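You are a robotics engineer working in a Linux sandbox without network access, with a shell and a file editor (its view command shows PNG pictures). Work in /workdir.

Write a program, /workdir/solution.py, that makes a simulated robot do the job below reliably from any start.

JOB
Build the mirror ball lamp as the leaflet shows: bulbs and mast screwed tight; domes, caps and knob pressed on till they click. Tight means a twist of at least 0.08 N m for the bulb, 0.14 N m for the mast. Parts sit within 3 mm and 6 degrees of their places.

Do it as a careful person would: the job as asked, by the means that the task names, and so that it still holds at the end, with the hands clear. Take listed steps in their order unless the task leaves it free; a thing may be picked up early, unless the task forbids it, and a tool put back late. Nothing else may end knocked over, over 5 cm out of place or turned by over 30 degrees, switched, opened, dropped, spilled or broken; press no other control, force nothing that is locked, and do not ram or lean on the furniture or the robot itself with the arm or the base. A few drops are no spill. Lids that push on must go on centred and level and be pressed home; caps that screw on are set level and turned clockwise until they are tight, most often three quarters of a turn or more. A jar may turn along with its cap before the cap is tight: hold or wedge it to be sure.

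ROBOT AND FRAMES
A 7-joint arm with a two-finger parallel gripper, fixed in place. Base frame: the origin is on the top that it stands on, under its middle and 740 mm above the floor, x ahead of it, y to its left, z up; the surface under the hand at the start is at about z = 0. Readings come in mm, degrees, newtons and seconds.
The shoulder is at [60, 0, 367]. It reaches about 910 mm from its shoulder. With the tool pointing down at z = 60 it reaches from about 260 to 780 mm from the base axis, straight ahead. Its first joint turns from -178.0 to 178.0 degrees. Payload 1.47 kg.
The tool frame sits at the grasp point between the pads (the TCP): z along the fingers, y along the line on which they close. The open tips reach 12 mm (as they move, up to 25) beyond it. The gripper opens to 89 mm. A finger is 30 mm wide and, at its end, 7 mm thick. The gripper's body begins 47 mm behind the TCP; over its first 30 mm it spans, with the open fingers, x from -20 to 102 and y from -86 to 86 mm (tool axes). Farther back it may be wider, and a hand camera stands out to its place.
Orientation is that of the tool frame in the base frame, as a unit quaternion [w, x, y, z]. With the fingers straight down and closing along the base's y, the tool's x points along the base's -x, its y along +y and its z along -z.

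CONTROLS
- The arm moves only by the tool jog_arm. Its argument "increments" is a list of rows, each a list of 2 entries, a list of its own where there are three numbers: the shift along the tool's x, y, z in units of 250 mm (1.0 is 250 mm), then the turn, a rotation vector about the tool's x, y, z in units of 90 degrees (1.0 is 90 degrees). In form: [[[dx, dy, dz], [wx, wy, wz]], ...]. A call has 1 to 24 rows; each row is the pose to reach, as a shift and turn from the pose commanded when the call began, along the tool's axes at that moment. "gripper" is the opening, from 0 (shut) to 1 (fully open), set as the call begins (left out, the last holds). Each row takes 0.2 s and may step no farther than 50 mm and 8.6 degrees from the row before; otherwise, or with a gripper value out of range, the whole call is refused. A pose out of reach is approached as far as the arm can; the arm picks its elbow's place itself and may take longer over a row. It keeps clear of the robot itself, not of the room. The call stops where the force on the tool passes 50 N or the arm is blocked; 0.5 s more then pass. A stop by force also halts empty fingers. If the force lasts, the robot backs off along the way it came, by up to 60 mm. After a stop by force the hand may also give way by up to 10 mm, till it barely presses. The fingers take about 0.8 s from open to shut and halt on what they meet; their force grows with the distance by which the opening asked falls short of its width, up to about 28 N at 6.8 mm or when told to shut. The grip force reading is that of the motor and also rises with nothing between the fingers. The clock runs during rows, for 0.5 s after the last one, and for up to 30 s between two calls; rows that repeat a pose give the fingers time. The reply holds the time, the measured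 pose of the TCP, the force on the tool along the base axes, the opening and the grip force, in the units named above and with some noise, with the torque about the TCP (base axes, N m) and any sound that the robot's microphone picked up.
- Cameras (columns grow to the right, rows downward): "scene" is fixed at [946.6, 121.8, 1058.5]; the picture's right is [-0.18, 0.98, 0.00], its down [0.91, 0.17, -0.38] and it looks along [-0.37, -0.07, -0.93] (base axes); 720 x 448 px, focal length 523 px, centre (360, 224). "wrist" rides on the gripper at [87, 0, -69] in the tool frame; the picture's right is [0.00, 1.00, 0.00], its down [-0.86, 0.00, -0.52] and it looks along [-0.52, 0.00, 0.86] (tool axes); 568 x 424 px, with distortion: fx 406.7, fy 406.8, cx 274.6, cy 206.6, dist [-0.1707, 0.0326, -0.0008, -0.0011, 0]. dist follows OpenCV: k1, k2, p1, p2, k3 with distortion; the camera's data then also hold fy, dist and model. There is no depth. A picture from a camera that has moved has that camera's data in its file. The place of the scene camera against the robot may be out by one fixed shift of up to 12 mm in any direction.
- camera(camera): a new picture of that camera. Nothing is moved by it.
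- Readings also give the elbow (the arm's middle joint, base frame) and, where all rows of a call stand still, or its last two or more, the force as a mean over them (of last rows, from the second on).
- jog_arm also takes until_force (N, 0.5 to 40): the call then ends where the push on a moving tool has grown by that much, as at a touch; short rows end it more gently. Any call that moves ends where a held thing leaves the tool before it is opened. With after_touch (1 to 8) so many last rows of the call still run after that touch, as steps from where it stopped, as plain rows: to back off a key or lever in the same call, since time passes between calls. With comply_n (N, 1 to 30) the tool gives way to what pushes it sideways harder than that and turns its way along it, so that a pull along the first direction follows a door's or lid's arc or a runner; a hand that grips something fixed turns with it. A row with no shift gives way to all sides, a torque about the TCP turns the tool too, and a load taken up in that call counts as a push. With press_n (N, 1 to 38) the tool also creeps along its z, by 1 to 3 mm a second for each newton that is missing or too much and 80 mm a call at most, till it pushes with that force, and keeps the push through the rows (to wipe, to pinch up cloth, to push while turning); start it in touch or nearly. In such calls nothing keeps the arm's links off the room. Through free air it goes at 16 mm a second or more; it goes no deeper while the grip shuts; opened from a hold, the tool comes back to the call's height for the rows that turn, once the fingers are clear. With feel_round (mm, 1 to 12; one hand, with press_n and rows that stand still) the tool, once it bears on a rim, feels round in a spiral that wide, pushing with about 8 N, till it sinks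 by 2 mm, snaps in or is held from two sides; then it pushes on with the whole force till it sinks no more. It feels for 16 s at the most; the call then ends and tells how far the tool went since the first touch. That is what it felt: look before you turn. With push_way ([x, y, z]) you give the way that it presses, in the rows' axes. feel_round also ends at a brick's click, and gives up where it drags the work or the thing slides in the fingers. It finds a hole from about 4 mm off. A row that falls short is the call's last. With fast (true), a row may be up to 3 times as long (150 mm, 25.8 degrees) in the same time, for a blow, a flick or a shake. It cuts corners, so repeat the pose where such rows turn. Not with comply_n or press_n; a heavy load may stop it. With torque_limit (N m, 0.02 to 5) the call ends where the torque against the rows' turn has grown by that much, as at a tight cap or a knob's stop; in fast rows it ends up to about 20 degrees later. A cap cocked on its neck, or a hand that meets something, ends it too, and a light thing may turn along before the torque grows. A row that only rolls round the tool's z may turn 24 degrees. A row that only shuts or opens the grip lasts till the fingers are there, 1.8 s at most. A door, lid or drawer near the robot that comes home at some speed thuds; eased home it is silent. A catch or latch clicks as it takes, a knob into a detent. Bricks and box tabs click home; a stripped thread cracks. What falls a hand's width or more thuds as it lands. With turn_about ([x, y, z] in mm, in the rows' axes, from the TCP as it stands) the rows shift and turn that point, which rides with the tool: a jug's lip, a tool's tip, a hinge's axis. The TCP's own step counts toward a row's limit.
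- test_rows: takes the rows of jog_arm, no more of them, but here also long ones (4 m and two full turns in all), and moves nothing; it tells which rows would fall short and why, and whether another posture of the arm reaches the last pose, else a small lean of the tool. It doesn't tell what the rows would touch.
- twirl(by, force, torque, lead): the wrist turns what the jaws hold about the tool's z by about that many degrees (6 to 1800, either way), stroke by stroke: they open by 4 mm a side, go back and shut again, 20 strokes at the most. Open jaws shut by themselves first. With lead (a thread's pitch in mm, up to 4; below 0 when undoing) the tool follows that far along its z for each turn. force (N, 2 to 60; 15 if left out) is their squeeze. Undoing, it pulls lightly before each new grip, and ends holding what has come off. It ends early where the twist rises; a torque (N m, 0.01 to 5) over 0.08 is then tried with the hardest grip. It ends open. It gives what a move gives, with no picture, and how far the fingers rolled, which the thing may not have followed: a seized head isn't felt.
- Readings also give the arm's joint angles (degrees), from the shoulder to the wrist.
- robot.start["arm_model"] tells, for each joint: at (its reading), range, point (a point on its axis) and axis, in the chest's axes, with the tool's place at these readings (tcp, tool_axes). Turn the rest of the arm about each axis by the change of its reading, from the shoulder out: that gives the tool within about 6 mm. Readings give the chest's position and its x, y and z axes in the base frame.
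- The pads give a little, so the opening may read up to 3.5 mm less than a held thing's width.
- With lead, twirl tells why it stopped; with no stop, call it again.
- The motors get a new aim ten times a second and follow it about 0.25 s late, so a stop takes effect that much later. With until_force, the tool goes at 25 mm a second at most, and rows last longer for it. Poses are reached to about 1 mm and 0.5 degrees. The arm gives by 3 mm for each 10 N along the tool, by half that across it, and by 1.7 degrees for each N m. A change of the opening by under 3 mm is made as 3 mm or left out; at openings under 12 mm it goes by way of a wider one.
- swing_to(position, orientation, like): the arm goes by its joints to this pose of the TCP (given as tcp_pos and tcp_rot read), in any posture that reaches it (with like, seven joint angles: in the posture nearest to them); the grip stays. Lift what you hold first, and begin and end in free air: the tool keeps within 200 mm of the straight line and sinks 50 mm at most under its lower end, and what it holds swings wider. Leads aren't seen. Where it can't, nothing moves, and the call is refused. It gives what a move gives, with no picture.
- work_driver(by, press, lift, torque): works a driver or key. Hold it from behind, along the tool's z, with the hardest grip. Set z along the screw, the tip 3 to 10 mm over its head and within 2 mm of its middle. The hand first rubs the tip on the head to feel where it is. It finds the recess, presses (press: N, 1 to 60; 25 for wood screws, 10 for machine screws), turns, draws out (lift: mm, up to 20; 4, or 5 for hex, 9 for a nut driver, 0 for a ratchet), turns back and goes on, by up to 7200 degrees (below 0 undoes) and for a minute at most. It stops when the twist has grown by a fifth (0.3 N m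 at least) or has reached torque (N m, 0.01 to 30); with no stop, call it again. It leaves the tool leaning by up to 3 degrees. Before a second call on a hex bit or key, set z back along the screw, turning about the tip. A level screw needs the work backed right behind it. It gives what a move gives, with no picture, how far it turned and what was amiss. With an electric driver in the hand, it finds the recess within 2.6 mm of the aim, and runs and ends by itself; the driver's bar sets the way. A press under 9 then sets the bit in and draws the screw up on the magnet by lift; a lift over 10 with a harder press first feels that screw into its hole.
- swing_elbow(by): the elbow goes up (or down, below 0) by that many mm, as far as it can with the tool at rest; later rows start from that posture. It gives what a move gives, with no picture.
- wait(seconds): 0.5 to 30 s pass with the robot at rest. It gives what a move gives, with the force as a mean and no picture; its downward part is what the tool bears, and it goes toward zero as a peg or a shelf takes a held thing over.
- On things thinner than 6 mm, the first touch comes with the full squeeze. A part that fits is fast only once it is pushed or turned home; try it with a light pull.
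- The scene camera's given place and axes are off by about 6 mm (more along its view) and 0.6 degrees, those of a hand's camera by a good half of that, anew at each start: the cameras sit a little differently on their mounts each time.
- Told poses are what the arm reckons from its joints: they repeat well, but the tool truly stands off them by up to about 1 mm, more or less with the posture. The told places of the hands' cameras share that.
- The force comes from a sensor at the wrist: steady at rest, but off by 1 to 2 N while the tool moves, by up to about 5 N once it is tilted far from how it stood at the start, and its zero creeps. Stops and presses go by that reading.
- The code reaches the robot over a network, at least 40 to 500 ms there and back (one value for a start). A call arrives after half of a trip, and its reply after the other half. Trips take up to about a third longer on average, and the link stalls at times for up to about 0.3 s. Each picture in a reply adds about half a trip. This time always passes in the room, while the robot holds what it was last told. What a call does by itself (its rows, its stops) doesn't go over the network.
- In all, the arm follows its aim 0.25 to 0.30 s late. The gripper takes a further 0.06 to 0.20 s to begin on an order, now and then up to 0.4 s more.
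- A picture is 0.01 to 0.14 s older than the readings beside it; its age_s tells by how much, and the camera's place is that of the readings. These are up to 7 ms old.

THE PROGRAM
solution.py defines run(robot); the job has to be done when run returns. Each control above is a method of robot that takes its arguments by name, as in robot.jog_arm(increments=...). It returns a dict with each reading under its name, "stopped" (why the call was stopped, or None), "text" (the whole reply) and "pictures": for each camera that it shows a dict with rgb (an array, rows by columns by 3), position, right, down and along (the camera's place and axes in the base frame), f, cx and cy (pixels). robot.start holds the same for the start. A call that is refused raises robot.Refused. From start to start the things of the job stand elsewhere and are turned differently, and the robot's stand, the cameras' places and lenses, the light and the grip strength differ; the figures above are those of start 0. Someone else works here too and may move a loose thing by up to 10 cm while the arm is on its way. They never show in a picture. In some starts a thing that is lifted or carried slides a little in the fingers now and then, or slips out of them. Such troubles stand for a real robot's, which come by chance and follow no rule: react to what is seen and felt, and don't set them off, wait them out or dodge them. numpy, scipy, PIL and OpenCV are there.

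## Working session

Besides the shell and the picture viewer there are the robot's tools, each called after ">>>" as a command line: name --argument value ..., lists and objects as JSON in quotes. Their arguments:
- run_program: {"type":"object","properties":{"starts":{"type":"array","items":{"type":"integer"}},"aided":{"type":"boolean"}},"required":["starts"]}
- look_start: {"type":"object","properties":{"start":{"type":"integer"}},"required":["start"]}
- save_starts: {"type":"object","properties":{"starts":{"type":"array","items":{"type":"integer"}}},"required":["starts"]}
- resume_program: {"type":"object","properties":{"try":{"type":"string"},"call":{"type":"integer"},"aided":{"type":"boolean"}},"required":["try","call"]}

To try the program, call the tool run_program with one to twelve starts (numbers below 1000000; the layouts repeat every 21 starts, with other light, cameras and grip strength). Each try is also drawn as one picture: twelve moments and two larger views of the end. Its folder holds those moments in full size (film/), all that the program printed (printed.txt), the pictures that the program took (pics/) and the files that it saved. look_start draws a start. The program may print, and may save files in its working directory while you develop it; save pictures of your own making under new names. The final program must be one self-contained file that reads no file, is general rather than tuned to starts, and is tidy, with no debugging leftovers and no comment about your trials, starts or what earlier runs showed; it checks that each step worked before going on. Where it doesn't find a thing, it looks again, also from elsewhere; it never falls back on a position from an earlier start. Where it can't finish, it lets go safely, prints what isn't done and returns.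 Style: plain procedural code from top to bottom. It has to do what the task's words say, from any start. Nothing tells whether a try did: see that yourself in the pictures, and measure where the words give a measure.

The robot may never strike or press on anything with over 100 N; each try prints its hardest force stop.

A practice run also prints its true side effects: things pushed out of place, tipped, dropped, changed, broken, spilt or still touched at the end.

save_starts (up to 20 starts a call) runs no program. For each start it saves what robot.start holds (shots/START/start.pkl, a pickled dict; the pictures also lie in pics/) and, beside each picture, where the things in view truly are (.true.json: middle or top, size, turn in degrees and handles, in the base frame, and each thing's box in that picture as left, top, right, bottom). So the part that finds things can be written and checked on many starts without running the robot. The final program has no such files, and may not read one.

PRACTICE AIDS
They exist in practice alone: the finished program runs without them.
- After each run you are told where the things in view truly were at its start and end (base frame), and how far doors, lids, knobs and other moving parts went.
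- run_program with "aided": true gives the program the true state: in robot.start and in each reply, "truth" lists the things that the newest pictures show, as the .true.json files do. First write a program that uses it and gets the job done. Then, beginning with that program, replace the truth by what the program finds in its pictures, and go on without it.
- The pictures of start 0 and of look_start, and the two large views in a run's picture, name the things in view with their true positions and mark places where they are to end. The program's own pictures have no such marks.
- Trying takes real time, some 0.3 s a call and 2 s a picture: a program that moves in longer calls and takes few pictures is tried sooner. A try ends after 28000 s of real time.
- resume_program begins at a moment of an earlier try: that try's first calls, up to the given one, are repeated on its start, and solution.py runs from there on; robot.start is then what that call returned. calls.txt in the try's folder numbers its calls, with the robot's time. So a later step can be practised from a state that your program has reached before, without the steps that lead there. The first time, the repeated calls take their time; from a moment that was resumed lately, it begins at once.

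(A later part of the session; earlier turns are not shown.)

```bash
cd /workdir; cat src/e_finding.py src/f_motion.py
```

```text
# ---------------------------------------------------------------- finding things in pictures

CELL = 4.0
ZP = [0.7, 1.0, 0.3, 0.5, 0]
STAND = dict(kind="stand", pose=np.eye(4))
ON_TABLE = np.array([8, 8, 0.7, 0.2, 0.2, 8])  # How far a fit may stray: freely along the table, hardly off it.


def marks_of(kind):
    """What a big thing shows from above: (colour, height, spots in its frame, weight)."""
    if kind == "lamp":
        return [(colour, PLATE_TOP, circle((*spot, 0), radius, count)[0], weight / 4) for colour, spot in SOCKETS.items()
                for radius, count, weight in ((28, 12, 1), (38, 6, -1))]
    if kind == "rack":
        corners = np.array([(-1, -1, 0), (1, -1, 0), (1, 1, 0), (-1, 1, 0)])
        return [("wood", RACK_TOP, polygon(corners * [RACK_HALF[0] + more, RACK_HALF[1] + more, 0], 18)[0]
                 + [RACK_MIDDLE, 0, 0], weight) for more, weight in ((-6, 1), (6, -1))]
    marks = []
    for share in (0.05, 0.3, 0.55, 0.8):
        across = np.array([-1, -0.96, -0.5, 0, 0.5, 0.96, 1]) * (LEAFLET_HALF_WIDTH - 8)
        beside = np.array([-1, 1]) * (LEAFLET_HALF_WIDTH + 10)
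        marks += [("paper", share * LEAFLET_TOP, np.c_[xs, 0 * xs + share * LEAFLET_BACK, 0 * xs], weight)
                  for xs, weight in ((across, 0.25), (beside, -0.12))]
    return marks + [("paper", 0, np.c_[across, 0 * across - 10, 0 * across], -0.4)]


def overhead(views, colour, points):
    """How much of this colour the pictures show at these points, on average."""
    total, count = np.zeros(points.shape[:-1], np.float32), np.zeros(points.shape[:-1], np.float32)
    for view in views:
        pixels = project(view, points)
        seen = shown(view, pixels)
        total += seen * sample(view["colours"][colour], pixels)
        count += seen
    return total / np.maximum(count, 1)


def locate_big(views, kind):
    """The pose of the lamp, the rack or the leaflet, and how well its marks match there."""
    low, high = state["table"][:, :2].min(axis=0) - 60, state["table"][:, :2].max(axis=0) + 60
    xs, ys = np.meshgrid(np.arange(low[0], high[0], CELL), np.arange(low[1], high[1], CELL), indexing="ij")
    marks, border = marks_of(kind), 70
    layers = {(colour, height): np.pad(overhead(views, colour, np.dstack([xs, ys, 0 * xs + height])), border)
              for colour, height in {mark[:2] for mark in marks}}
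    best, frame = -np.inf, None
    for yaw in range(0, 360, 3):
        score = np.zeros(xs.shape, np.float32)
        for colour, height, spots, weight in marks:
            for i, j in np.rint(spots @ turn(UP, yaw).T / CELL).astype(int)[:, :2] + border:
                score += layers[colour, height][i:i + xs.shape[0], j:j + xs.shape[1]] * (weight / len(spots))
        if score.max() > best:
            best, frame = score.max(), pose([xs.flat[score.argmax()], ys.flat[score.argmax()], 0], turn(UP, yaw))
    ways = [frame, frame @ pose([2 * RACK_MIDDLE, 0, 0], turn(UP, 180))] if kind == "rack" else [frame]
    ways = [fit_pose(views, kind, way, ON_TABLE, pose(apply(way, bounds_of(kind)[0]) * [1, 1, 0]), 6) for way in ways]
    return max(ways, key=lambda way: sum(np.prod(likeness(view, kind, way)[::2]) for view in views)), best


def ground_points(view, pixels, height):
    """Where the rays of these pixels meet the level plane at this height."""
    rays = cv2.undistortPoints(np.asarray(pixels, float).reshape(-1, 1, 2), view["lens"], np.array(view["dist"], float))
    rays = np.c_[rays[:, 0], np.ones(len(rays))] @ view["pose"][:3, :3].T
    return view["pose"][:3, 3] + rays * (height - view["pose"][2, 3]) / np.minimum(rays[:, 2:], -0.05)


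def over_table(points, margin=0.0):
    """Whether these points are above the table, or at most that far beyond its edge."""
    edges = ConvexHull(state["table"][:, :2]).equations
    return (points[..., :2] @ edges[:, :2].T + edges[:, 2]).max(axis=-1) < margin


def over_plate(points):
    """Whether these points are above the plate of the lamp's base."""
    return (np.abs(apply(inverse(state["lamp"]["pose"]), points)[..., :2]) < PLATE_HALF).all(axis=-1)


def scan(view, kind, rise, floor, hidden, wanted):
    """Rough poses at which the picture seems to show the part resting at this rise and height, best first.

    wanted(points) tells which places count.
    """
    height = floor + middle_of(kind, resting_pose(kind, (0, 0), rise, 0))[2]
    size = pixel_size(view, ground_points(view, view["lens"][:2, 2], height)[0])
    colour = colour_map(view, kind)
    hollow = max(PARTS[kind].get("bore", (0,))[0], 2) / size
    gate = cv2.morphologyEx(((colour > 0.5) & ~hidden).astype(np.uint8), cv2.MORPH_OPEN, np.ones((3, 3)))
    gate = (cv2.dilate(gate, np.ones((2 * int(hollow) + 1,) * 2)) > 0) & ~hidden
    stride = max(2, round(min(radius_of(kind) / 6, 3) / size))
    pixels = np.argwhere(gate[::stride, ::stride])[:, ::-1] * stride
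    if not len(pixels):
        return []
    spots = ground_points(view, pixels, height)
    pixels, spots = pixels[wanted(spots)], spots[wanted(spots)]
    layers = [*np.moveaxis(cv2.GaussianBlur(view["grain"], (0, 0), 0.6 * stride), 2, 0), cv2.blur(colour, (3, 3)), 1]
    border = 250
    across, slanting, colour, visible = (np.pad(layer * ~hidden, border).astype(np.float32).ravel() for layer in layers)
    place = np.array([1, hidden.shape[1] + 2 * border])  # From a pixel to its place in these flat layers.
    yaws = [0] if abs(rise) == 90 else np.linspace(0, 360, int(max(length_of(kind), 44) * 0.55), endpoint=False)
    frames = [shifted(resting_pose(kind, (0, 0), rise, yaw), UP * floor) for yaw in yaws]
    scores, best_yaws = np.full(len(pixels), -np.inf), np.zeros(len(pixels))
    tiles = pixels // 96 @ [1, 100]
    for tile in np.unique(tiles):
        inside = np.flatnonzero(tiles == tile)
        spot, starts = spots[inside].mean(axis=0), (pixels[inside, None] + border) @ place
        middle = project(view, spot)
        for yaw, frame in zip(yaws, frames):
            spacing = (length_of(kind) + 2 * radius_of(kind)) / 22
            points, tangents, inner = edges_of(kind, shifted(frame, spot * [1, 1, 0]), view, spacing)
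            edges, normals = edge_pixels(view, points, tangents)
            edges, inner = (starts + np.rint(part - middle).astype(int).clip(-border, border) @ place
                            for part in (edges, project(view, inner[::2])))
            along = across[edges] @ doubled(normals)[:, 0] + slanting[edges] @ doubled(normals)[:, 1]
            score = (1.5 * along / (visible[edges].sum(axis=1) + 0.2 * len(points))
                     + 0.6 * colour[inner].sum(axis=1) / (visible[inner].sum(axis=1) + 0.1 * len(points)))
            better = score > scores[inside]
            scores[inside[better]], best_yaws[inside[better]] = score[better], yaw
    found = []
    while len(scores) and scores.max() > 0.6 and len(found) < 3 + PARTS[kind]["count"]:
        best = scores.argmax()
        found.append((scores[best], shifted(resting_pose(kind, spots[best], rise, best_yaws[best]), UP * floor)))
        scores[np.linalg.norm(spots - spots[best], axis=1) < max(radius_of(kind), length_of(kind) / 3)] = 0
    return found


def share_in_view(view, hidden, kind, frame):
    return shown(view, project(view, edges_of(kind, frame, view, 1.5)[0]), hidden).mean()


def fit_resting(views, masks, kind, frame):
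    """Fits a part that rests on the table, or less evenly on the lamp, and tells how well the pictures then show it."""
    middle, upright = middle_of(kind, frame), abs(frame[2, 2]) > 0.95
    pivot = pose(middle, np.eye(3) if upright else axes_from(UP, frame[:3, 2]))
    spread = [6, 6, ZP[0], ZP[2], ZP[2], 0.01] if upright else [6, 6, ZP[1], 0.01, 3 if kind == "bulb" else ZP[3], 10]
    if over_plate(middle):
        spread = np.maximum(spread, [0, 0, 3, 6 * upright, 6, 0])
    elif ZP[4]:
        rise = 90 - angle_between(frame[:3, 2], UP)
        sunk = middle - middle_of(kind, resting_pose(kind, middle, rise, 0))
        frame = shifted(frame, -UP * sunk[2])
    size = min(pixel_size(view, pivot[:3, 3]) for view in views)
    ways = [frame]
    if abs(frame[2, 2]) < 0.03 and kind != "bulb":  # End for end it looks nearly the same.
        ways += [frame @ pose([0, 0, length_of(kind) * share], turn([1, 0, 0], 180)) for share in (0.92, 1, 1.08)]
    ways = [fit_pose(views, kind, way, spread, pivot, np.clip(4 / size, 3, 9), masks) for way in ways]
    return max([(way, match(views, masks, kind, way)) for way in ways], key=lambda fit: fit[1])


def match(views, masks, kind, frame):
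    """One number for how well the pictures show the part there; the best two pictures count."""
    marks = np.array([likeness(view, kind, frame, mask) for view, mask in zip(views, masks)])
    scores = np.sort(marks[:, 0] * (0.4 + 0.6 * ramp(marks[:, 1], 0.2, 0.8)) * ramp(marks[:, 2], 0.2, 0.8))[::-1]
    return scores[0] if (marks[:, 2] > 0.7).sum() < 2 else 0.7 * scores[0] + 0.3 * scores[1]


def detect(views, kind, known, wanted, fallen, floor):
    """The poses at which the pictures show parts of this kind apart from the known things, with their match."""
    hiding = [thing for thing in known + [STAND] if not floor or thing is not state["lamp"]]
    masks = [view["hidden"] | silhouettes(view, hiding, 2) for view in views]
    rough = [guess for view, mask in zip(views, masks) for rise in resting_rises(kind, fallen)
             for guess in scan(view, kind, rise, floor, mask, wanted)]
    fitted, tried = [], []
    for _, frame in sorted(rough, key=lambda guess: -guess[0]):
        if len(tried) < 3 + 3 * PARTS[kind]["count"] and not any(
                np.linalg.norm(middle_of(kind, frame) - middle_of(kind, other)) < 6
                and angle_between(frame[:3, 2], other[:3, 2]) < 20 for other in tried):
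            tried.append(frame)
            seeing = sorted(zip(views, masks), key=lambda pair: -share_in_view(*pair, kind, frame))[:3]
            seeing = [pair for pair in seeing if share_in_view(*pair, kind, frame) > 0.3]
            fitted += [fit_resting(*zip(*seeing), kind, frame)] if seeing else []
    found = []
    for frame, score in sorted(fitted, key=lambda fit: -fit[1]):
        core = place_balls(frame[None], part_balls(kind) * [1, 1, 1, 0.5])
        if clearance(core, known + [dict(kind=kind, pose=other) for other, _ in found], table=False)[0] > 0:
            found.append((frame, score))
    return found


# ---------------------------------------------------------------- moving

FULL_OPENING = 89.0
JOINT_WEIGHTS = np.array([1, 1, 0.7, 0.8, 0.5, 0.5, 0.25])  # How much each joint's turn moves the hand.


def lose(thing):
    """Notes that the thing is no longer where it was, and where to look for it first."""
    thing.update(near=apply(thing["pose"], bounds_of(thing["kind"])[0]), pose=None, seat=None, racked=False)


def note(reply):
    """Keeps the readings of a reply. They also tell when a held part is gone."""
    w, x, y, z = reply["tcp_rot"]
    state.update(tool=pose(reply["tcp_pos"], Rotation.from_quat([x, y, z, w]).as_matrix()),
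                 joints=np.array(reply["joint angles"], float), width=min(reply["width"], FULL_OPENING),
                 force=np.array(reply["ft_force"], float), torque=np.array(reply["ft_torque"], float))
    dbg_reply(reply)  # DBG
    thing = state["held"]
    if thing:
        thing["pose"] = state["tool"] @ state["in_hand"]
        if state["width"] < 1.2:
            state["held"] = None
            lose(thing)
            raise Trouble(f"the {thing['kind']} slipped out of the fingers")
    return reply


def rows_to(target, step):
    """Rows for jog_arm that lead straight to this pose."""
    move = inverse(state["tool"]) @ target
    shift, twist = move[:3, 3], turn_vector(move[:3, :3])
    count = int(max(np.linalg.norm(shift) / step, np.linalg.norm(twist) / 8)) + 1
    return [[(share * shift / 250).tolist(), (share * twist / 90).tolist()] for share in np.arange(1, count + 1) / count]


def jog(robot, target, step=30.0, hold=0, **options):
    """A straight move of the tool. hold: so many more rows stand still at the end."""
    for _ in range(8):
        rows = rows_to(target, step)
        reply = note(robot.jog_arm(increments=(rows + rows[-1:] * hold)[:24], **options))
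        if len(rows) <= 24 or reply["stopped"]:
            break
    return reply


def move(robot, target, step=30.0, **options):
    """A straight move that is not meant to meet anything."""
    stopped = jog(robot, target, step, **options)["stopped"]
    if stopped:
        raise Trouble(f"a move was stopped: {stopped}")


def set_opening(robot, width):
    return note(robot.jog_arm(increments=[[[0, 0, 0], [0, 0, 0]]], gripper=float(np.clip(width / FULL_OPENING, 0, 1))))


def settle(robot, target, within=0.3):
    """Moves warily to the pose, and again as long as the tool reads off it sideways."""
    for _ in range(4):
        move(robot, target, step=5, until_force=8)
        if np.linalg.norm((state["tool"] - target)[:2, 3]) < within:
            break


def rest(robot):
    """The force and the torque that the sensor reads while the tool stands still."""
    note(robot.wait(seconds=0.5))
    return state["force"], state["torque"]


def ease(robot, unloaded, push=0.0):
    """Gives way to the forces on the tool till it only pushes down by so much (below 0: pulls up)."""
    for _ in range(6):
        excess = state["force"] - unloaded - UP * push
        if np.abs(excess).max() < 1.8:
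            break
        jog(robot, shifted(state["tool"], np.clip(excess * [0.13, 0.13, 0.3], -5, 5)), hold=1)


def swing(robot, joints, halvings=3):
    """Goes by the joints to this posture. A way that the robot refuses is halved, and at last gone straight."""
    target = tool_poses(joints[None])[0]
    x, y, z, w = Rotation.from_matrix(target[:3, :3]).as_quat().tolist()
    try:
        reply = note(robot.swing_to(position=target[:3, 3].tolist(), orientation=[w, x, y, z], like=joints.tolist()))
    except robot.Refused:
        dbg('swing refused', halvings, state["joints"], joints, __import__('sys').exc_info()[1])  # DBG
        if halvings:
            swing(robot, (state["joints"] + joints) / 2, halvings - 1)
            return swing(robot, joints, halvings - 1)
        reply = jog(robot, target)
    if reply["stopped"]:
        raise Trouble(f"the arm was stopped on its way: {reply['stopped']}")


def leg_cost(start, end, gaps, caution):
    """The cost of going by the joints from one posture to another; infinite where that passes too near something.

    The room that is asked for grows from what the two ends have, by caution mm for each degree of the way.
    """
    sweep = np.abs(end - start) @ JOINT_WEIGHTS
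    shares = np.linspace(0, 1, int(sweep / 3) + 4)
    first, last = np.minimum(gaps, 8 + 17 * caution) - 3
    needed = np.minimum(45, np.minimum(first + caution * sweep * shares, last + caution * sweep * (1 - shares)))
    return sweep + 40 if (posture_clearance(start + shares[:, None] * (end - start)) >= needed).all() else np.inf


def route(start, end, caution):
    """Postures that lead clear of everything to the end posture, over higher ones where need be. None without a way."""
    ends = np.array([start, end])
    if np.isfinite(leg_cost(start, end, posture_clearance(ends), caution)):
        return [end]
    tools = tool_poses(ends)
    lifted = [shifted(tools, UP * height - tools[:, :3, 2] * back)
              for height, back in ((50, 0), (120, 0), (220, 0), (340, 0), (0, 70), (70, 70))]
    nodes, reached = solve_joints(np.vstack(lifted), np.tile(ends, (len(lifted), 1)), settle=0)
    hubs = [(q[0], -5, 0, 110, 0, 75, q[6]) for q in ends] + [(q[0], -10, 0, 85, 0, 70, q[6]) for q in ends]
    raised = [q - (0, shoulder, 0, elbow, 0, 0, 0) for q in ends
              for shoulder, elbow in ((15, 0), (35, 0), (0, 25), (20, 25), (40, 45))]
    nodes = np.vstack([nodes[reached], hubs, np.clip(raised, *state["joint_range"].T + [[5], [-5]])])
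    nodes = np.vstack([ends, nodes[posture_clearance(nodes) > 20]])
    gaps = posture_clearance(nodes)
    costs = 40.0 + np.abs(nodes[:, None] - nodes) @ JOINT_WEIGHTS
    checked = set()
    while True:
        distances, before = dijkstra(costs, indices=0, return_predecessors=True)
        if not np.isfinite(distances[1]):
            return None
        way = [1]
        while way[0]:
            way.insert(0, before[way[0]])
        legs = [leg for leg in zip(way, way[1:]) if leg not in checked]
        if not legs:
            return list(nodes[way[1:]])
        for i, j in legs:
            checked.add((i, j))
            costs[i, j] = leg_cost(nodes[i], nodes[j], gaps[[i, j]], caution)


def follow(robot, joints):
    """Goes by the joints to this posture, in pieces so short that the tool stays near a straight line."""
    start = state["joints"]
    tools = tool_poses(start + np.linspace(0, 1, 9)[:, None] * (joints - start))[:, :3, 3]
    bulge = np.linalg.norm(tools - np.linspace(tools[0], tools[-1], 9), axis=1).max()
    sink = min(tools[0, 2], tools[-1, 2]) - tools[:, 2].min()
    pieces = int(np.sqrt(max(bulge / 130, sink / 30))) + 1
    for share in np.arange(1, pieces + 1) / pieces:
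        swing(robot, start + share * (joints - start))


def travel(robot, joints):
    """Takes the arm through free air to this posture."""
    way = route(state["joints"], joints, 1.0) or route(state["joints"], joints, 0.25)
    try:
        if not way:
            raise Trouble("there is no free way for the arm")
        for goal in way:
            follow(robot, goal)
        if np.abs(state["tool"] - tool_poses(joints[None])[0])[:3, 3].max() > 15:
            raise Trouble("the arm did not get there")
    except Trouble:
        state["shunned"].append(joints)
        raise
```

```bash
cd /workdir; cat src/g_looking.py
```

```text
# ---------------------------------------------------------------- looking

SEARCH_ORDER = ["blue dome", "green dome", "yellow dome", "red dome", "ball", "fuse cap", "collar", "top cap", "mast",
                "bulb", "reflector", "knob", "fuse"]


def take_view(robot):
    """A picture of the hand's camera, with the hand and what it holds masked."""
    picture = robot.camera(camera="wrist")["pictures"]["wrist"]
    dbg_picture(picture)  # DBG
    return make_view(picture, "wrist", place_balls(state["tool"][None], loaded_hand())[0])


def sight_line():
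    """The frame in the tool's axes whose z is the camera's line of sight, or the freest one past a held part."""
    if not state["held"]:
        return state["camera_mount"]
    probe = dict(state["empty_view"], pose=state["camera_mount"])
    room = cv2.distanceTransform(np.pad(~cover(probe, loaded_hand()), 1).astype(np.uint8), cv2.DIST_L2, 3)
    row, column = np.unravel_index(room.argmax(), room.shape)
    return state["camera_mount"] @ pose([0, 0, 0], swing_onto(UP, np.linalg.solve(probe["lens"], [column, row, 1])))


def viewpoints(points, distance, leans, yaw_step=30):
    """Tool poses from which the hand's camera looks at the points, and the lean of each."""
    cameras, slants = [], []
    for point in points:
        for lean in leans:
            for way in range(0, 360, 60) if lean else [0]:
                along = turn(heading(way), lean) @ -UP
                for yaw in range(0, 360, yaw_step):
                    cameras.append(pose(point - along * distance, axes_from(along, heading(yaw))))
                    slants.append(lean)
    return np.array(cameras) @ inverse(sight_line()), np.array(slants)


def free_postures(tools, gap=25):
    """Joint angles for these tool poses, and their cost: infinite if out of reach or too near something."""
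    joints, reached = postures(tools)
    costs = np.full(len(tools), np.inf)
    usable = np.flatnonzero(reached)
    usable = usable[posture_clearance(joints[usable]) > gap]
    costs[usable] = posture_cost(joints[usable]) + np.abs(joints[usable] - state["joints"]).max(axis=1) / 120
    return joints, costs


def arrive(robot, joints):
    """Tries to take the arm to a posture for which there are others, and tells whether it got there."""
    held = state["held"]
    try:
        travel(robot, joints)
    except Trouble as trouble:
        if held and not state["held"]:
            raise
        print(trouble)
        return False
    return True


def table_cells(views):
    """Spots on the table, 20 mm apart: all that lie within the outline of what the pictures show of it."""
    xs, ys = np.meshgrid(np.arange(-500, 1000, 20.0), np.arange(-1000, 1000, 20.0))
    cells = np.column_stack([xs.ravel(), ys.ravel(), 0 * xs.ravel()])
    brown = np.zeros(len(cells), bool)
    for view in views:
        pixels = project(view, cells)
        brown |= shown(view, pixels) & (sample(view["colours"]["table"], pixels) > 0.7)
    brown = cv2.morphologyEx(brown.reshape(xs.shape).astype(np.uint8), cv2.MORPH_OPEN, np.ones((2, 2)), anchor=(0, 0))
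    labels = cv2.connectedComponents(cv2.dilate(brown, np.ones((5, 5))))[1] * brown
    largest = labels == 1 + np.bincount(labels.ravel())[1:].argmax()
    outline = cv2.convexHull(cv2.findNonZero(largest.astype(np.uint8)))
    return cells[cv2.fillConvexPoly(np.zeros_like(brown), outline, 1).ravel() > 0]


def survey(robot, cells, distance=445):
    """Takes pictures from high up until the table within reach has been seen. Yields each as it comes."""
    reach = np.hypot(cells[:, 0], cells[:, 1])
    unseen = cells[(reach < 930) & (stand_clearance(np.c_[cells + UP * 80, 0 * reach][:, None]) > 0)]
    tools, slants = viewpoints(unseen[::17], distance, (0, 16), 60)
    joints, costs = free_postures(tools)
    usable = np.isfinite(costs)
    tools, joints, slants = tools[usable], joints[usable], slants[usable]
    probe = dict(state["empty_view"])
    sights = []
    for tool in tools:
        probe["pose"] = tool @ state["camera_mount"]
        sights.append(shown(probe, project(probe, unseen)))
    sights, wanted = np.array(sights), np.ones(len(unseen), bool)
    while True:
        gains = (sights & wanted).sum(axis=1)
        moves = np.abs(joints - state["joints"]).max(axis=1)
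        best = (gains * (1 - slants / 200) / (1 + 0.1 * posture_cost(joints) + moves / 600)).argmax()
        if gains[best] < 8:
            return
        if arrive(robot, joints[best]):
            wanted &= ~sights[best]
            yield take_view(robot)
        sights[best] = False


def look_at(robot, point, distance, leans=(0, 20), unlike=()):
    """A picture of this point from an easy posture; if it can be, from another side than the given pictures."""
    for farther in (1, 1.25, 1.6):
        tools, slants = viewpoints([point], distance * farther, leans)
        joints, costs = free_postures(tools)
        costs += slants / 40
        for view in unlike:
            turns = np.linalg.norm(turn_vector(view["tool"][:3, :3].T @ tools[:, :3, :3]), axis=1)
            costs += 6 * np.exp(-(turns / 60) ** 2)
        if np.isfinite(costs.min()) and arrive(robot, joints[costs.argmin()]):
            return take_view(robot)
    raise Trouble("no place to look from")


def set_lamp(frame):
    """Notes where the lamp stands, and with it the parts that are on it."""
    state["lamp"]["pose"] = frame
    for thing in state["things"]:
        if thing["seat"] is not None:
            thing["pose"] = frame @ thing["seat"]


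def seated(kind, spot):
    """The part of this kind that is on the lamp at this spot, if any."""
    return next((thing for thing in state["things"] if thing["kind"] == kind and thing["seat"] is not None
                 and np.allclose(thing["seat"][:2, 3], spot)), None)


def place_fuse():
    """A fuse that is still in the rack stands in its hole."""
    for thing in state["things"]:
        if thing["racked"]:
            thing["pose"] = shifted(state["rack"]["pose"], UP * 5)


def assign(views, kinds, wanted, fallen, floor=0.0):
    """Gives the parts of these kinds whose place is not known the places at which the pictures show such parts."""
    for kind in sorted(kinds, key=SEARCH_ORDER.index):
        lost = [thing for thing in state["things"] if thing["kind"] == kind and thing["pose"] is None]
        if lost:
            found = detect(views, kind, obstacles(), wanted, fallen, floor)
            dbg('assign', kind, [round(float(s), 2) for _, s in found[:len(lost) + 1]])  # DBG
            for thing, (frame, score) in zip(sorted(lost, key=lambda thing: thing["near"] is None), found):
                if score > (0.5 if PARTS[kind]["colour"] == "grey" else 0.4) - 0.04 * thing["doubts"]:
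                    thing.update(pose=frame, match=score)


def explore(robot):
    """Finds the lamp, the rack, the leaflet and the parts, and calibrates the hand's camera on the way."""
    jog(robot, shifted(state["tool"], UP * max(0, 380 - state["tool"][2, 3])))
    scene = make_view(robot.start["pictures"]["scene"], "scene", np.zeros((0, 4)))
    views = list(survey(robot, table_cells([scene])))
    picture = robot.camera(camera="scene")["pictures"]["scene"]
    robot_balls = np.vstack([place_balls(state["tool"][None], loaded_hand())[0], arm_balls(state["joints"][None])[0]])
    scene = make_view(picture, "scene", robot_balls)
    state["table"] = table_cells(views + [scene])
    state["leaflet"]["pose"] = locate_big(views + [scene], "leaflet")[0]
    lamp = locate_big(views, "lamp")[0]
    set_lamp(lamp)
    close = []
    for leans in ((0,), (0, 25), (25,), (25,)):
        close.append(look_at(robot, apply(lamp, UP * PLATE_TOP), 280, leans, close))
    views += close
    set_lamp(calibrate(views, lamp))
    state["rack"]["pose"] = locate_big(views, "rack")[0]
    place_fuse()
    assign(views, SEARCH_ORDER[:-1], lambda spots: over_table(spots, 25), False)


def find_part(robot, thing):
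    """Looks for a part whose place is not known: round where it was, then on the lamp, then all over the table."""
    views, kinds = [], [thing["kind"]]
    if thing["near"] is not None:
        near = thing["near"] * [1, 1, 0]
        for leans in ((0, 20), (20,)):
            views.append(look_at(robot, near, 400, leans, views))
        assign(views, kinds, lambda spots: np.linalg.norm(spots - near, axis=1) < 260, True)
    if thing["pose"] is None:
        close = find_lamp(robot)
        for _ in range(2):
            close.append(look_at(robot, apply(state["lamp"]["pose"], UP * PLATE_TOP), 300, (20,), close))
        assign(close, kinds, over_plate, True, PLATE_TOP)
        views += close
    if thing["pose"] is None:
        views += survey(robot, state["table"], 445 - 30 * thing["doubts"])
        assign(views, kinds, lambda spots: over_table(spots, 25), True)
    if thing["pose"] is None:
        thing.update(near=None, doubts=min(thing["doubts"] + 1, 3))
        raise Trouble(f"the {thing['kind']} is not to be seen")


def refit_lamp(view, guess=None):
    """Fits the lamp anew to this picture. Tells whether it is seen about where it was; None if too little shows."""
    before = state["lamp"]["pose"]
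    set_lamp(before if guess is None else guess)
    hidden = view["hidden"] | silhouettes(view, [thing for thing in obstacles() if thing["kind"] in PARTS])
    fitted, fits = state["lamp"]["pose"], []
    for reach in (3, 10, 10):
        fitted = fit_pose([view], "lamp", fitted, [3, 3, 1, 0.15, 0.15, 1], pose(apply(fitted, UP * PLATE_TOP)), reach, [hidden])
        fits.append((*likeness(view, "lamp", fitted, hidden)[::2], fitted))
        if fits[-1][0] > 0.8:
            break
    edges, share, fitted = max(fits, key=lambda fit: fit[0])
    dbg('lamp', (fitted - before)[:3, 3], 'edges', edges, 'share', share, len(fits))  # DBG
    seen = None if share < 0.04 else bool(edges > 0.6)
    set_lamp(fitted if seen else before)
    return seen


def find_lamp(robot):
    """Looks at the lamp, and for it if it is gone, till a fresh picture bears its place out. Gives the pictures."""
    views, guess = [], state["lamp"]["pose"]
    for _ in range(5):
        views.append(look_at(robot, apply(guess, UP * PLATE_TOP), 380, (0, 20), views))
        if refit_lamp(views[-1], guess):
            return views
        guess = locate_big(views, "lamp")[0]
    raise Trouble("the lamp is not to be seen")


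def find_rack(robot):
    """Looks for the rack round where it was."""
    views, middle = [], bounds_of("rack")[0]
    for distance in (450, 340):
        views.append(look_at(robot, apply(state["rack"]["pose"], middle), distance, (0, 20), views))
        state["rack"]["pose"] = locate_big(views, "rack")[0]
    place_fuse()


def begin(robot):
    start = robot.start
    learn_arm(start["arm_model"], np.array(start["chest position"]))
    state.update(held=None, shunned=[])
    note(start)
    kinds = ["lamp", "rack", "leaflet"] + [kind for kind, part in PARTS.items() for _ in range(part["count"])]
    things = [dict(kind=kind, pose=None, near=None, seat=None, match=0.7, doubts=0, racked=kind == "fuse")
              for kind in kinds]
    state.update(things=things, lamp=things[0], rack=things[1], leaflet=things[2],
                 cast={camera: colour_cast([picture]) for camera, picture in start["pictures"].items()},
                 told_mount=inverse(state["tool"]) @ told_camera(start["pictures"]["wrist"]))
    state["camera_mount"] = state["told_mount"]
    view = make_view(start["pictures"]["wrist"], "wrist", place_balls(state["tool"][None], loaded_hand())[0])
    view["hidden"] = cv2.dilate(np.pad(view["hidden"][1:-1, 1:-1], 1, constant_values=1).astype(np.uint8), np.ones((61, 61))) > 0
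    state["empty_view"] = {name: view[name] for name in ("lens", "dist", "hidden")}
```

```bash
cd /workdir; cat src/h_planning.py src/i_handling.py
```

```text
# ---------------------------------------------------------------- choosing grasps and ways to set down

BACK = 80.0  # How far the empty hand stands off a part when it looks at it.
LIFT = 60.0  # How far a part is lifted straight off the table.
PAD_HALF_WIDTH, PAD_LENGTH = 15.0, 36.0

# A plan to take a part holds its cost, the thing, the tool's pose in the part's frame before the fingers shut (grasp)
# and after (grip), the width between the fingers then, their opening before, and the joint angles behind the part.
NO_PLAN = dict(cost=np.inf)


def spun(frames, step=15):
    """These poses, each turned about its own z in steps."""
    turns = np.array([pose([0, 0, 0], turn(UP, angle)) for angle in range(0, 360, step)])
    return (np.reshape(frames, (-1, 1, 4, 4)) @ turns).reshape(-1, 4, 4)


def grips_of(kind, grip):
    """Ways to hold a part between these heights: tool poses in the part's frame, their slants and their costs.

    The slant is the angle between the fingers and the part's axis; below 0 the camera is on the side of its foot.
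    """
    (low, high), width = grip, grip_width(kind, grip)
    slants, sides, depths = (grid.ravel() for grid in np.meshgrid(
        np.arange(-180, 180, 10), (-10, -7, 0, 7, 10), (1.2, 2.5, 4, 7, 11, 16, 22)))
    axes = Rotation.from_euler("Y", slants[:, None] + 180, degrees=True).as_matrix()
    middles = np.column_stack([sides, 0 * sides, tip_depth(width) - depths])
    grips = np.tile(np.eye(4), (len(axes), 1, 1))
    grips[:, :3, :3], grips[:, :3, 3] = axes, UP * (low + high) / 2 - np.einsum("nab,nb->na", axes, middles)
    line = middles[:, None] + axes[:, None, 2] * np.linspace(-0.5, 0.5, 21)[:, None] * (high - low)
    behind = tip_depth(width) - line[..., 2]
    touching = ((np.abs(line[..., 0]) < PAD_HALF_WIDTH - 2) & (behind > 1) & (behind < PAD_LENGTH)).mean(axis=1)
    costs = 4 * (1 - touching) ** 2 + (sides / 8) ** 2 + 3 / depths + depths / 60
    hand = hand_balls(width + 6)
    hand[:, 3] += 7 * (hand[:, 2] < -60)
    usable = clearance(place_balls(grips, hand), [dict(kind=kind, pose=np.eye(4))], table=False) > 2
    usable &= (touching > 0.45) & ((sides == 0) | (np.abs(np.sin(np.radians(slants))) > 0.3))
    return grips[usable], slants[usable], costs[usable]


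def rate(tools, shut, opening, things, lift):
    """Rates tool poses at which the fingers shut or open. The hand must be free there, straight above and behind.

    Gives the joint angles at the pose, so much above it and behind it, and the costs.
    """
    joints, costs = np.zeros((len(tools), 3, 7)), np.full(len(tools), np.inf)
    narrow, wide = hand_balls(shut), hand_balls(opening)
    balls = place_balls(tools, np.vstack([narrow, wide]))
    live = np.flatnonzero((balls[..., 2] - balls[..., 3]).min(axis=1) > 1.5)
    gaps = np.minimum(clearance(balls[live], things, table=False), stand_clearance(balls[live]) - 8)
    live, gaps = live[gaps > 0.8], gaps[gaps > 0.8]
    if not len(live):
        return joints, costs
    tools = tools[live]
    at, free = postures(tools)
    joints[live, 0], strain = at, posture_cost(at)
    for i, (way, hand) in enumerate([(UP * lift, narrow), (-BACK * tools[:, :3, 2], wide)]):
        joints[live, i + 1], reached = solve_joints(shifted(tools, way), at, rounds=12, settle=0)
        free &= reached
        strain = np.maximum(strain, posture_cost(joints[live, i + 1]))
        for share in (0.2, 0.5, 1):
            passing = place_balls(shifted(tools, way * share)[free], hand)
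            gaps[free] = np.minimum(gaps[free], np.minimum(clearance(passing, things), stand_clearance(passing) - 8))
    body = place_balls(tools[free], wide[wide[:, 3] > 10])
    roomy = np.minimum(clearance(body, things), clearance(arm_balls(at[free]), things) - 12)
    total = strain[free] + 6 / (np.abs(gaps[free]) + 1) + 12 / (np.abs(roomy) + 2)
    costs[live[free]] = np.where((roomy > 2) & (gaps[free] > 0.8), total, np.inf)
    return joints, costs


def tilt_cost(tools):
    """Small where the fingers point down, close along the table, and the camera looks down."""
    tilt = angle_between(tools[:, :3, 2], -UP)
    sight = angle_between(tools[:, :3, :3] @ state["camera_mount"][:3, 2], -UP)
    costs = (tilt / 45) ** 2 + (np.maximum(sight - 50, 0) / 25) ** 2 + (tools[:, 2, 1] / 0.2) ** 2
    return np.where((tilt < 95) & (np.abs(tools[:, 2, 1]) < 0.6), costs, np.inf)


def rate_places(thing, grip, width, places, lift):
    """Rates these poses of a part that is held in this grip."""
    joints, costs = rate(places @ grip, width, width + 11, obstacles([thing]), lift)
    return joints, costs + tilt_cost(places @ grip)


def rate_grasps(thing, grips, width):
    """For each grip the best way to take the part so, as a plan."""
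    grasps = (spun(np.eye(4)) @ grips[:, None]).reshape(-1, 4, 4)
    tools = thing["pose"] @ grasps
    tilts = tilt_cost(tools)
    usable = np.flatnonzero(tilts < tilts.min() + 10)
    plans = [NO_PLAN] * len(grips)
    for spare, extra in ((18, 0), (7, 1.5)):
        opening = min(max(width + spare, 16), FULL_OPENING)
        joints, costs = rate(tools[usable], width, opening, obstacles([thing]), LIFT)
        costs += tilts[usable] + extra + np.abs(joints[:, 2] - state["joints"]).max(axis=1) / 400
        for i, cost, behind in zip(usable, costs, joints[:, 2]):
            if cost < plans[i // 24]["cost"]:
                plans[i // 24] = dict(cost=cost, thing=thing, grasp=grasps[i], grip=grips[i // 24], width=width,
                                      opening=opening, behind=behind)
    return plans


def plan_grasp(thing, places, lift, grip=None):
    """The best way to take a part that also serves to bring it to one of the places."""
    kind, width = thing["kind"], grip_width(thing["kind"], grip)
    grips, slants, costs = grips_of(kind, grip or PARTS[kind]["grip"])
    fingers = np.vstack([hand_balls(width), hand_balls(width + 11)])
    fingers = fingers[fingers[:, 2] > -15]
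    least_place = np.full(len(grips), np.inf)
    for place in places[::5]:
        free = clearance(place_balls(place @ grips, fingers), obstacles([thing])) > 1.5
        least_place[free] = np.minimum(least_place, tilt_cost(place @ grips))[free]
    least_take = np.min([tilt_cost(frame @ grips) for frame in spun(thing["pose"])], axis=0)
    bounds = costs + least_place + least_take
    order = np.argsort(bounds)[:np.isfinite(bounds).sum()]
    best, tried = NO_PLAN, []
    for batch in np.array_split(order, len(order) // 20 + 1):
        if not len(batch) or bounds[batch[0]] + 1.5 > best["cost"]:
            break
        for i, plan in zip(batch, rate_grasps(thing, grips[batch], width)):
            if costs[i] + plan["cost"] + least_place[i] + 0.7 < best["cost"] and tried.count(slants[i]) < 3:
                tried.append(slants[i])
                cost = costs[i] + plan["cost"] + rate_places(thing, grips[i], width, places, lift)[1].min()
                if cost < best["cost"]:
                    best = dict(plan, cost=cost, places=places)
    return best


def end_grips(kind):
    """Ways to hold a short part by its two ends, and their costs."""
    length = length_of(kind)
    sides, depths, yaws = (grid.ravel() for grid in np.meshgrid((-8, -4, 0, 4, 8), (3, 5, 8), (0, 180)))
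    across = pose([0, 0, length / 2], [[0, 0, -1], [-1, 0, 0], [0, 1, 0]])
    grips = [across @ pose([side, 0, depth - tip_depth(length)], turn(UP, yaw))
             for side, depth, yaw in zip(sides, depths, yaws)]
    return np.array(grips), 2 + (sides / 8) ** 2 + 3 / depths


def plan_pinch(thing):
    """A grasp that only gets a part out of a tight spot.

    It may be askew or graze the part: the fingers then straighten the part and push it into their middle.
    """
    kind, others = thing["kind"], obstacles([thing])
    families = [(*grips_of(kind, PARTS[kind]["grip"])[::2], grip_width(kind), (0, -10, 10, -20, 20, -30, 30))]
    if length_of(kind) < 70:
        families.insert(0, (*end_grips(kind), length_of(kind), (0, -8, 8)))
    level = axes_from(UP, thing["pose"][:3, 2] + [1e-3, 0, 0])
    pivot = inverse(thing["pose"]) @ pose(grip_point(kind, thing["pose"]), level)
    best = NO_PLAN
    for grips, grip_costs, width, yaws in families:
        for yaw, aside in itertools.product(yaws, (0, -2.5, 2.5, -5, 5)):
            skew = pivot @ pose([0, aside, 0], turn(UP, yaw)) @ inverse(pivot)
            body = place_balls((thing["pose"] @ skew)[None], part_balls(kind))
            if (yaw or aside) and clearance(body, others, table=False)[0] < 0:
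                continue
            grasps = (spun(skew, 10) @ grips[:, None]).reshape(-1, 4, 4)
            tools = thing["pose"] @ grasps
            costs = np.repeat(grip_costs, 36) + tilt_cost(tools) + abs(yaw) / 10 + abs(aside) / 5
            for spare in (14, 9, 5):
                opening = min(max(width + spare, 16), FULL_OPENING)
                tips = hand_balls(opening)
                tips = tips[(tips[:, 3] < 4) | (tips[:, 3] == 7)]
                usable = np.flatnonzero(costs < min(best["cost"] - 2 - 12 / spare, costs.min() + 7))
                usable = usable[clearance(place_balls(tools[usable], tips), others) > 0.8]
                graze = np.maximum(1 - clearance(place_balls(tools[usable], tips), [thing]), 0)
                totals = costs[usable] + 12 / spare + np.where(graze < 3.5, 2 * graze, np.inf)
                order = np.argsort(totals)[:np.isfinite(totals).sum()]
                order = np.r_[order[:80], order[80::len(order) // 80 + 1]]
                joints, strains = rate(tools[usable[order]], width, opening, others, LIFT)
                for i, cost, behind in zip(usable[order], totals[order] + strains, joints[:, 2]):
                    if cost < best["cost"]:
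                        best = dict(cost=cost, thing=thing, grasp=grasps[i], grip=grips[i // 36], width=width,
                                    opening=opening, behind=behind)
                        DBG['pinch'] = (yaw, aside, spare, width, float(graze[usable == i][0]))  # DBG
    return best


def places_on_lamp(kind, spot):
    """The poses at which the hand may let a part go on the lamp, and how far above them it has to arrive."""
    meets, low, _ = PARTS[kind]["way"]
    return spun(state["lamp"]["pose"] @ pose([*spot, low])), meets - low + 30


def free_spots(thing):
    """A few spots on the table that have much room round them and are easy to reach."""
    cells = state["table"][over_table(state["table"], -90)]
    probes = np.vstack([[0, 0, 15], circle((0, 0, 15), 55, 8)[0], circle((0, 0, 150), 110, 8)[0]])
    balls = np.pad(cells[:, None] + probes, ((0, 0), (0, 0), (0, 1)))
    room = np.minimum(clearance(balls, obstacles([thing]), table=False), stand_clearance(balls))
    scores = (np.minimum(room, 60) - ((np.hypot(cells[:, 0], cells[:, 1]) - 470) / 30) ** 2
              - np.linalg.norm(cells - state["lamp"]["pose"][:3, 3], axis=1) / 60)
    spots = []
    for _ in range(2):
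        spots.append(cells[scores.argmax()])
        scores[np.linalg.norm(cells - spots[-1], axis=1) < 100] = -np.inf
    return spots


def places_on_table(thing, rise):
    """Poses at which a part may be set down on the table with its axis at this rise."""
    if rise == 90:
        return spun([resting_pose(thing["kind"], spot, rise, 0) for spot in free_spots(thing)])
    return spun([resting_pose(thing["kind"], spot, rise, yaw)
                 for spot in free_spots(thing) for yaw in range(0, 360, 30)], 180)


# ---------------------------------------------------------------- taking, holding and setting down

def mask_before(view, point, skip):
    """The mask of the hand and of the things that stand between the camera and this point."""
    eye = view["pose"][:3, 3]
    nearer = [thing for thing in obstacles(skip)
              if np.linalg.norm(apply(thing["pose"], bounds_of(thing["kind"])[0]) - eye) < np.linalg.norm(point - eye)]
    return view["hidden"] | silhouettes(view, nearer)


def refit_rack(view, fuse):
    """Fits the rack anew to this picture. Tells whether it is seen about where it was, with the fuse in it."""
    rack = state["rack"]["pose"]
    hidden = mask_before(view, rack[:3, 3], [state["rack"], fuse])
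    rack = fit_pose([view], "rack", rack, [3, 3, 0.7, 0.1, 0.1, 1], pose(rack[:3, 3]), 7, [hidden])
    dbg('rack', (rack - state["rack"]["pose"])[:3, 3], np.array(likeness(view, "rack", rack, hidden)))  # DBG
    if likeness(view, "rack", rack, hidden)[0] < 0.4:
        return False
    state["rack"]["pose"] = rack
    place_fuse()
    fitted = fit_pose([view], "fuse", fuse["pose"], [0.7, 0.7, 0.7, 2, 2, 0.01], None, 4, [hidden])
    dbg('fuse', (fitted - fuse["pose"])[:3, 3], np.array(likeness(view, "fuse", fitted, hidden)))  # DBG
    fuse["racked"] = likeness(view, "fuse", fitted, hidden)[0] > 0.15
    return fuse["racked"]


def refit(view, thing):
    """Fits a part that lies loose anew to this picture. Tells whether it is seen about where it was."""
    kind = thing["kind"]
    hidden = mask_before(view, middle_of(kind, thing["pose"]), [thing])
    frame, score = fit_resting([view], [hidden], kind, thing["pose"])
    dbg('refit', kind, middle_of(kind, frame) - middle_of(kind, thing["pose"]), 'turn', angle_between(frame[:3, 2], thing["pose"][:3, 2]), 'score', score, 'of', thing["match"], 'err', dbg_error(kind, frame))  # DBG
    if score < (0.77 - 0.12 * thing["doubts"]) * thing["match"]:
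        thing["doubts"] = min(thing["doubts"] + 1, 3)
        return False
    thing["pose"] = frame
    return True


def refit_held(view):
    """Measures how the held part sits between the fingers. Gives how far its foot is from where it was thought."""
    kind, before = state["held"]["kind"], view["tool"] @ state["in_hand"]
    pivot = pose(grip_point(kind, before), view["tool"][:3, :3])
    wide = radius_of(kind) > state["width"] / 2 + 4
    hidden = cover(view, place_balls(view["tool"][None], hand_balls(state["width"]))[0]) & wide
    down = -UP @ view["tool"][:3, :3] * [1, 0, 1]
    frame = fit_pose([view], kind, before, [2, 0.5, 2, 0.5, 0.7, 0.5], pivot, 8, [hidden])
    fits = [(likeness(view, kind, frame, hidden)[0] + 0.12, frame)]
    for slide, swung in ((0, 0), (5, 0), (10, 0), (2, -10), (2, 10), (2, -25), (2, 25)):
        guess = nudged(pivot, np.r_[slide * down, 0, swung, 0])
        frame = fit_pose([view], kind, guess @ inverse(pivot) @ before, [3, 0.5, 3, 0.7, 4, 0.7], guess, 12, [hidden])
        fits.append((likeness(view, kind, frame, hidden)[0] - abs(swung) / 400, frame))
    edges, frame = max(fits, key=lambda fit: fit[0])
    sight, moved = unit(pivot[:3, 3] - view["pose"][:3, 3]), grip_point(kind, frame) - pivot[:3, 3]
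    frame = shifted(frame, -sight * (moved @ sight) * ramp(np.linalg.norm(np.cross(moved, sight)), 4, 1.5))
    dbg('held', kind, 'foot', (frame - before)[:3, 3], 'turn', angle_between(frame[:3, 2], before[:3, 2]), np.array([f[0] for f in fits]), 'err', dbg_error(kind, frame))  # DBG
    if edges < 0.4:
        raise Trouble(f"the {kind} does not sit between the fingers as it should")
    state["in_hand"] = inverse(view["tool"]) @ frame
    return np.linalg.norm((frame - before)[:3, 3])


def seated_match(view, kind, seat):
    """How well the picture shows such a part at this seat on the lamp."""
    frame = state["lamp"]["pose"] @ seat
    hidden = mask_before(view, middle_of(kind, frame), [state["lamp"], seated(kind, seat[:2, 3])])
    fitted = fit_pose([view], kind, frame, [0.7, 0.7, 0.7, 1, 1, 0.01], None, 4, [hidden])
    edges, colour, share = likeness(view, kind, fitted, hidden)
    dbg('seated', kind, (fitted - frame)[:3, 3], np.array([edges, colour, share]), 'err', dbg_error(kind, frame))  # DBG
    return edges * ramp(colour, 0, 0.3) * ramp(share, 0.15, 0.35) * (np.linalg.norm((fitted - frame)[:3, 3]) < 3)


def seen_seated(robot, kind, seat):
    """Whether such a part is at this seat on the lamp, seen from here or else from two other sides."""
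    DBG['tag'] = 'after ' + kind  # DBG
    views = [take_view(robot)]
    while True:
        if refit_lamp(views[-1]) is False:
            find_lamp(robot)
        if seated_match(views[-1], kind, seat) > (0.35 if kind == "fuse" else 0.45):
            return True
        if len(views) == 3:
            return False
        views.append(look_at(robot, middle_of(kind, state["lamp"]["pose"] @ seat), 220, (20, 35), views))


def check_seated(robot, thing):
    if not seen_seated(robot, thing["kind"], thing["seat"]):
        lose(thing)
        raise Trouble(f"the {thing['kind']} is not seen in its place")


def draw_back(robot):
    jog(robot, shifted(state["tool"], -BACK * state["tool"][:3, 2]), step=15)


def reach_in(robot, target):
    """Brings the open fingers round a part, gently."""
    settle(robot, shifted(target, -30 * target[:3, 2]), 0.5)
    if jog(robot, target, step=5, until_force=6)["stopped"] and np.linalg.norm((state["tool"] - target)[:3, 3]) > 2:
        raise Trouble("the fingers met something on their way to the part")


def approach(robot, thing, behind):
    """Takes the hand to this posture behind a part, and makes sure that the part is still there."""
    travel(robot, behind)
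    before, tool = thing["pose"], state["tool"]
    DBG['tag'] = 'pre ' + thing['kind']  # DBG
    if thing["seat"] is not None:
        check_seated(robot, thing)
    elif not (refit_rack if thing["racked"] else refit)(take_view(robot), thing):
        find_rack(robot) if thing["racked"] else lose(thing)
        raise Trouble(f"the {thing['kind']} is not where it was")
    if np.linalg.norm(grip_point(thing["kind"], thing["pose"]) - grip_point(thing["kind"], before)) > 7:
        raise Trouble(f"the {thing['kind']} lies otherwise than it seemed")
    if np.abs(state["tool"] - tool).max() > 1:
        travel(robot, behind)


def grasp(robot, plan):
    """Shuts the fingers on a part as planned. Gives the force and torque that were read just before."""
    thing, kind = plan["thing"], plan["thing"]["kind"]
    set_opening(robot, plan["opening"])
    approach(robot, thing, plan["behind"])
    target = thing["pose"] @ plan["grasp"]
    try:
        reach_in(robot, target)
        unloaded = rest(robot)
        set_opening(robot, 0)
        dbg('grip', kind, state["width"], 'expected', plan["width"], 'F', state["force"])  # DBG
        if abs(state["width"] - plan["width"]) > 3.6:
            set_opening(robot, plan["opening"])
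            raise Trouble(f"the fingers did not close on the {kind}")
    except Trouble:
        draw_back(robot)
        state["shunned"].append(plan["behind"])
        if thing["seat"] is None and not thing["racked"]:
            lose(thing)
        raise
    state.update(held=thing, in_hand=inverse(state["tool"]) @ target @ inverse(plan["grip"]))
    state["in_hand"][1, 3] = inverse(plan["grip"])[1, 3]
    return unloaded


def take(robot, plan):
    """Takes a loose part as planned and lifts it."""
    grasp(robot, plan)
    plan["thing"]["racked"] = False
    move(robot, shifted(state["tool"], UP * LIFT), step=15)


def aim(place):
    """The tool's pose that stands the held part at this place, with the least turn from how the tool is now."""
    part = state["tool"] @ state["in_hand"]
    return pose(place[:3, 3], swing_onto(part[:3, 2], place[:3, 2]) @ part[:3, :3]) @ inverse(state["in_hand"])


def carry(robot, places, lift):
    """Carries the held part to so far above the easiest of these places, and gives that place."""
    joints, costs = rate_places(state["held"], inverse(state["in_hand"]), state["width"], shifted(places, UP * 2), lift)
    costs += np.abs(joints[:, 1] - state["joints"]).max(axis=1) / 400
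    dbg('carry', costs.min())  # DBG
    if not np.isfinite(costs.min()):
        raise Trouble(f"there is no way to set the {state['held']['kind']} down")
    travel(robot, joints[costs.argmin(), 1])
    return places[costs.argmin()]


def let_go(robot):
    """Opens the fingers and draws back."""
    state["held"] = None
    set_opening(robot, max(state["width"] + 11, 16))
    draw_back(robot)


def put_down(robot, places):
    """Sets the held part down on the table at one of these places."""
    place = carry(robot, places, LIFT)
    DBG['tag'] = 'put ' + state['held']['kind']  # DBG
    try:
        refit_held(take_view(robot))
    except Trouble as trouble:
        print(trouble)
    unloaded = rest(robot)[0]
    if not jog(robot, aim(shifted(place, UP * 25)), step=5, until_force=6)["stopped"]:
        jog(robot, aim(shifted(place, -UP * 8)), step=2, until_force=5)
    ease(robot, unloaded, 1)
    thing = state["held"]
    dbg('put', thing['kind'], (thing["pose"] - place)[:3, 3], state["force"] - unloaded)  # DBG
    let_go(robot)
    thing["pose"] = shifted(place, (thing["pose"] - place)[:3, 3] * [1, 1, 0])


def put_aside(robot):
    """Frees the hand: the part goes to a free spot on the table, standing or lying as suits the grip."""
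    thing = state["held"]
    rises = resting_rises(thing["kind"], True)[:1 if thing["kind"] in ("bulb", "mast") else 2]
    put_down(robot, np.vstack([places_on_table(thing, rise) for rise in rises]))
```

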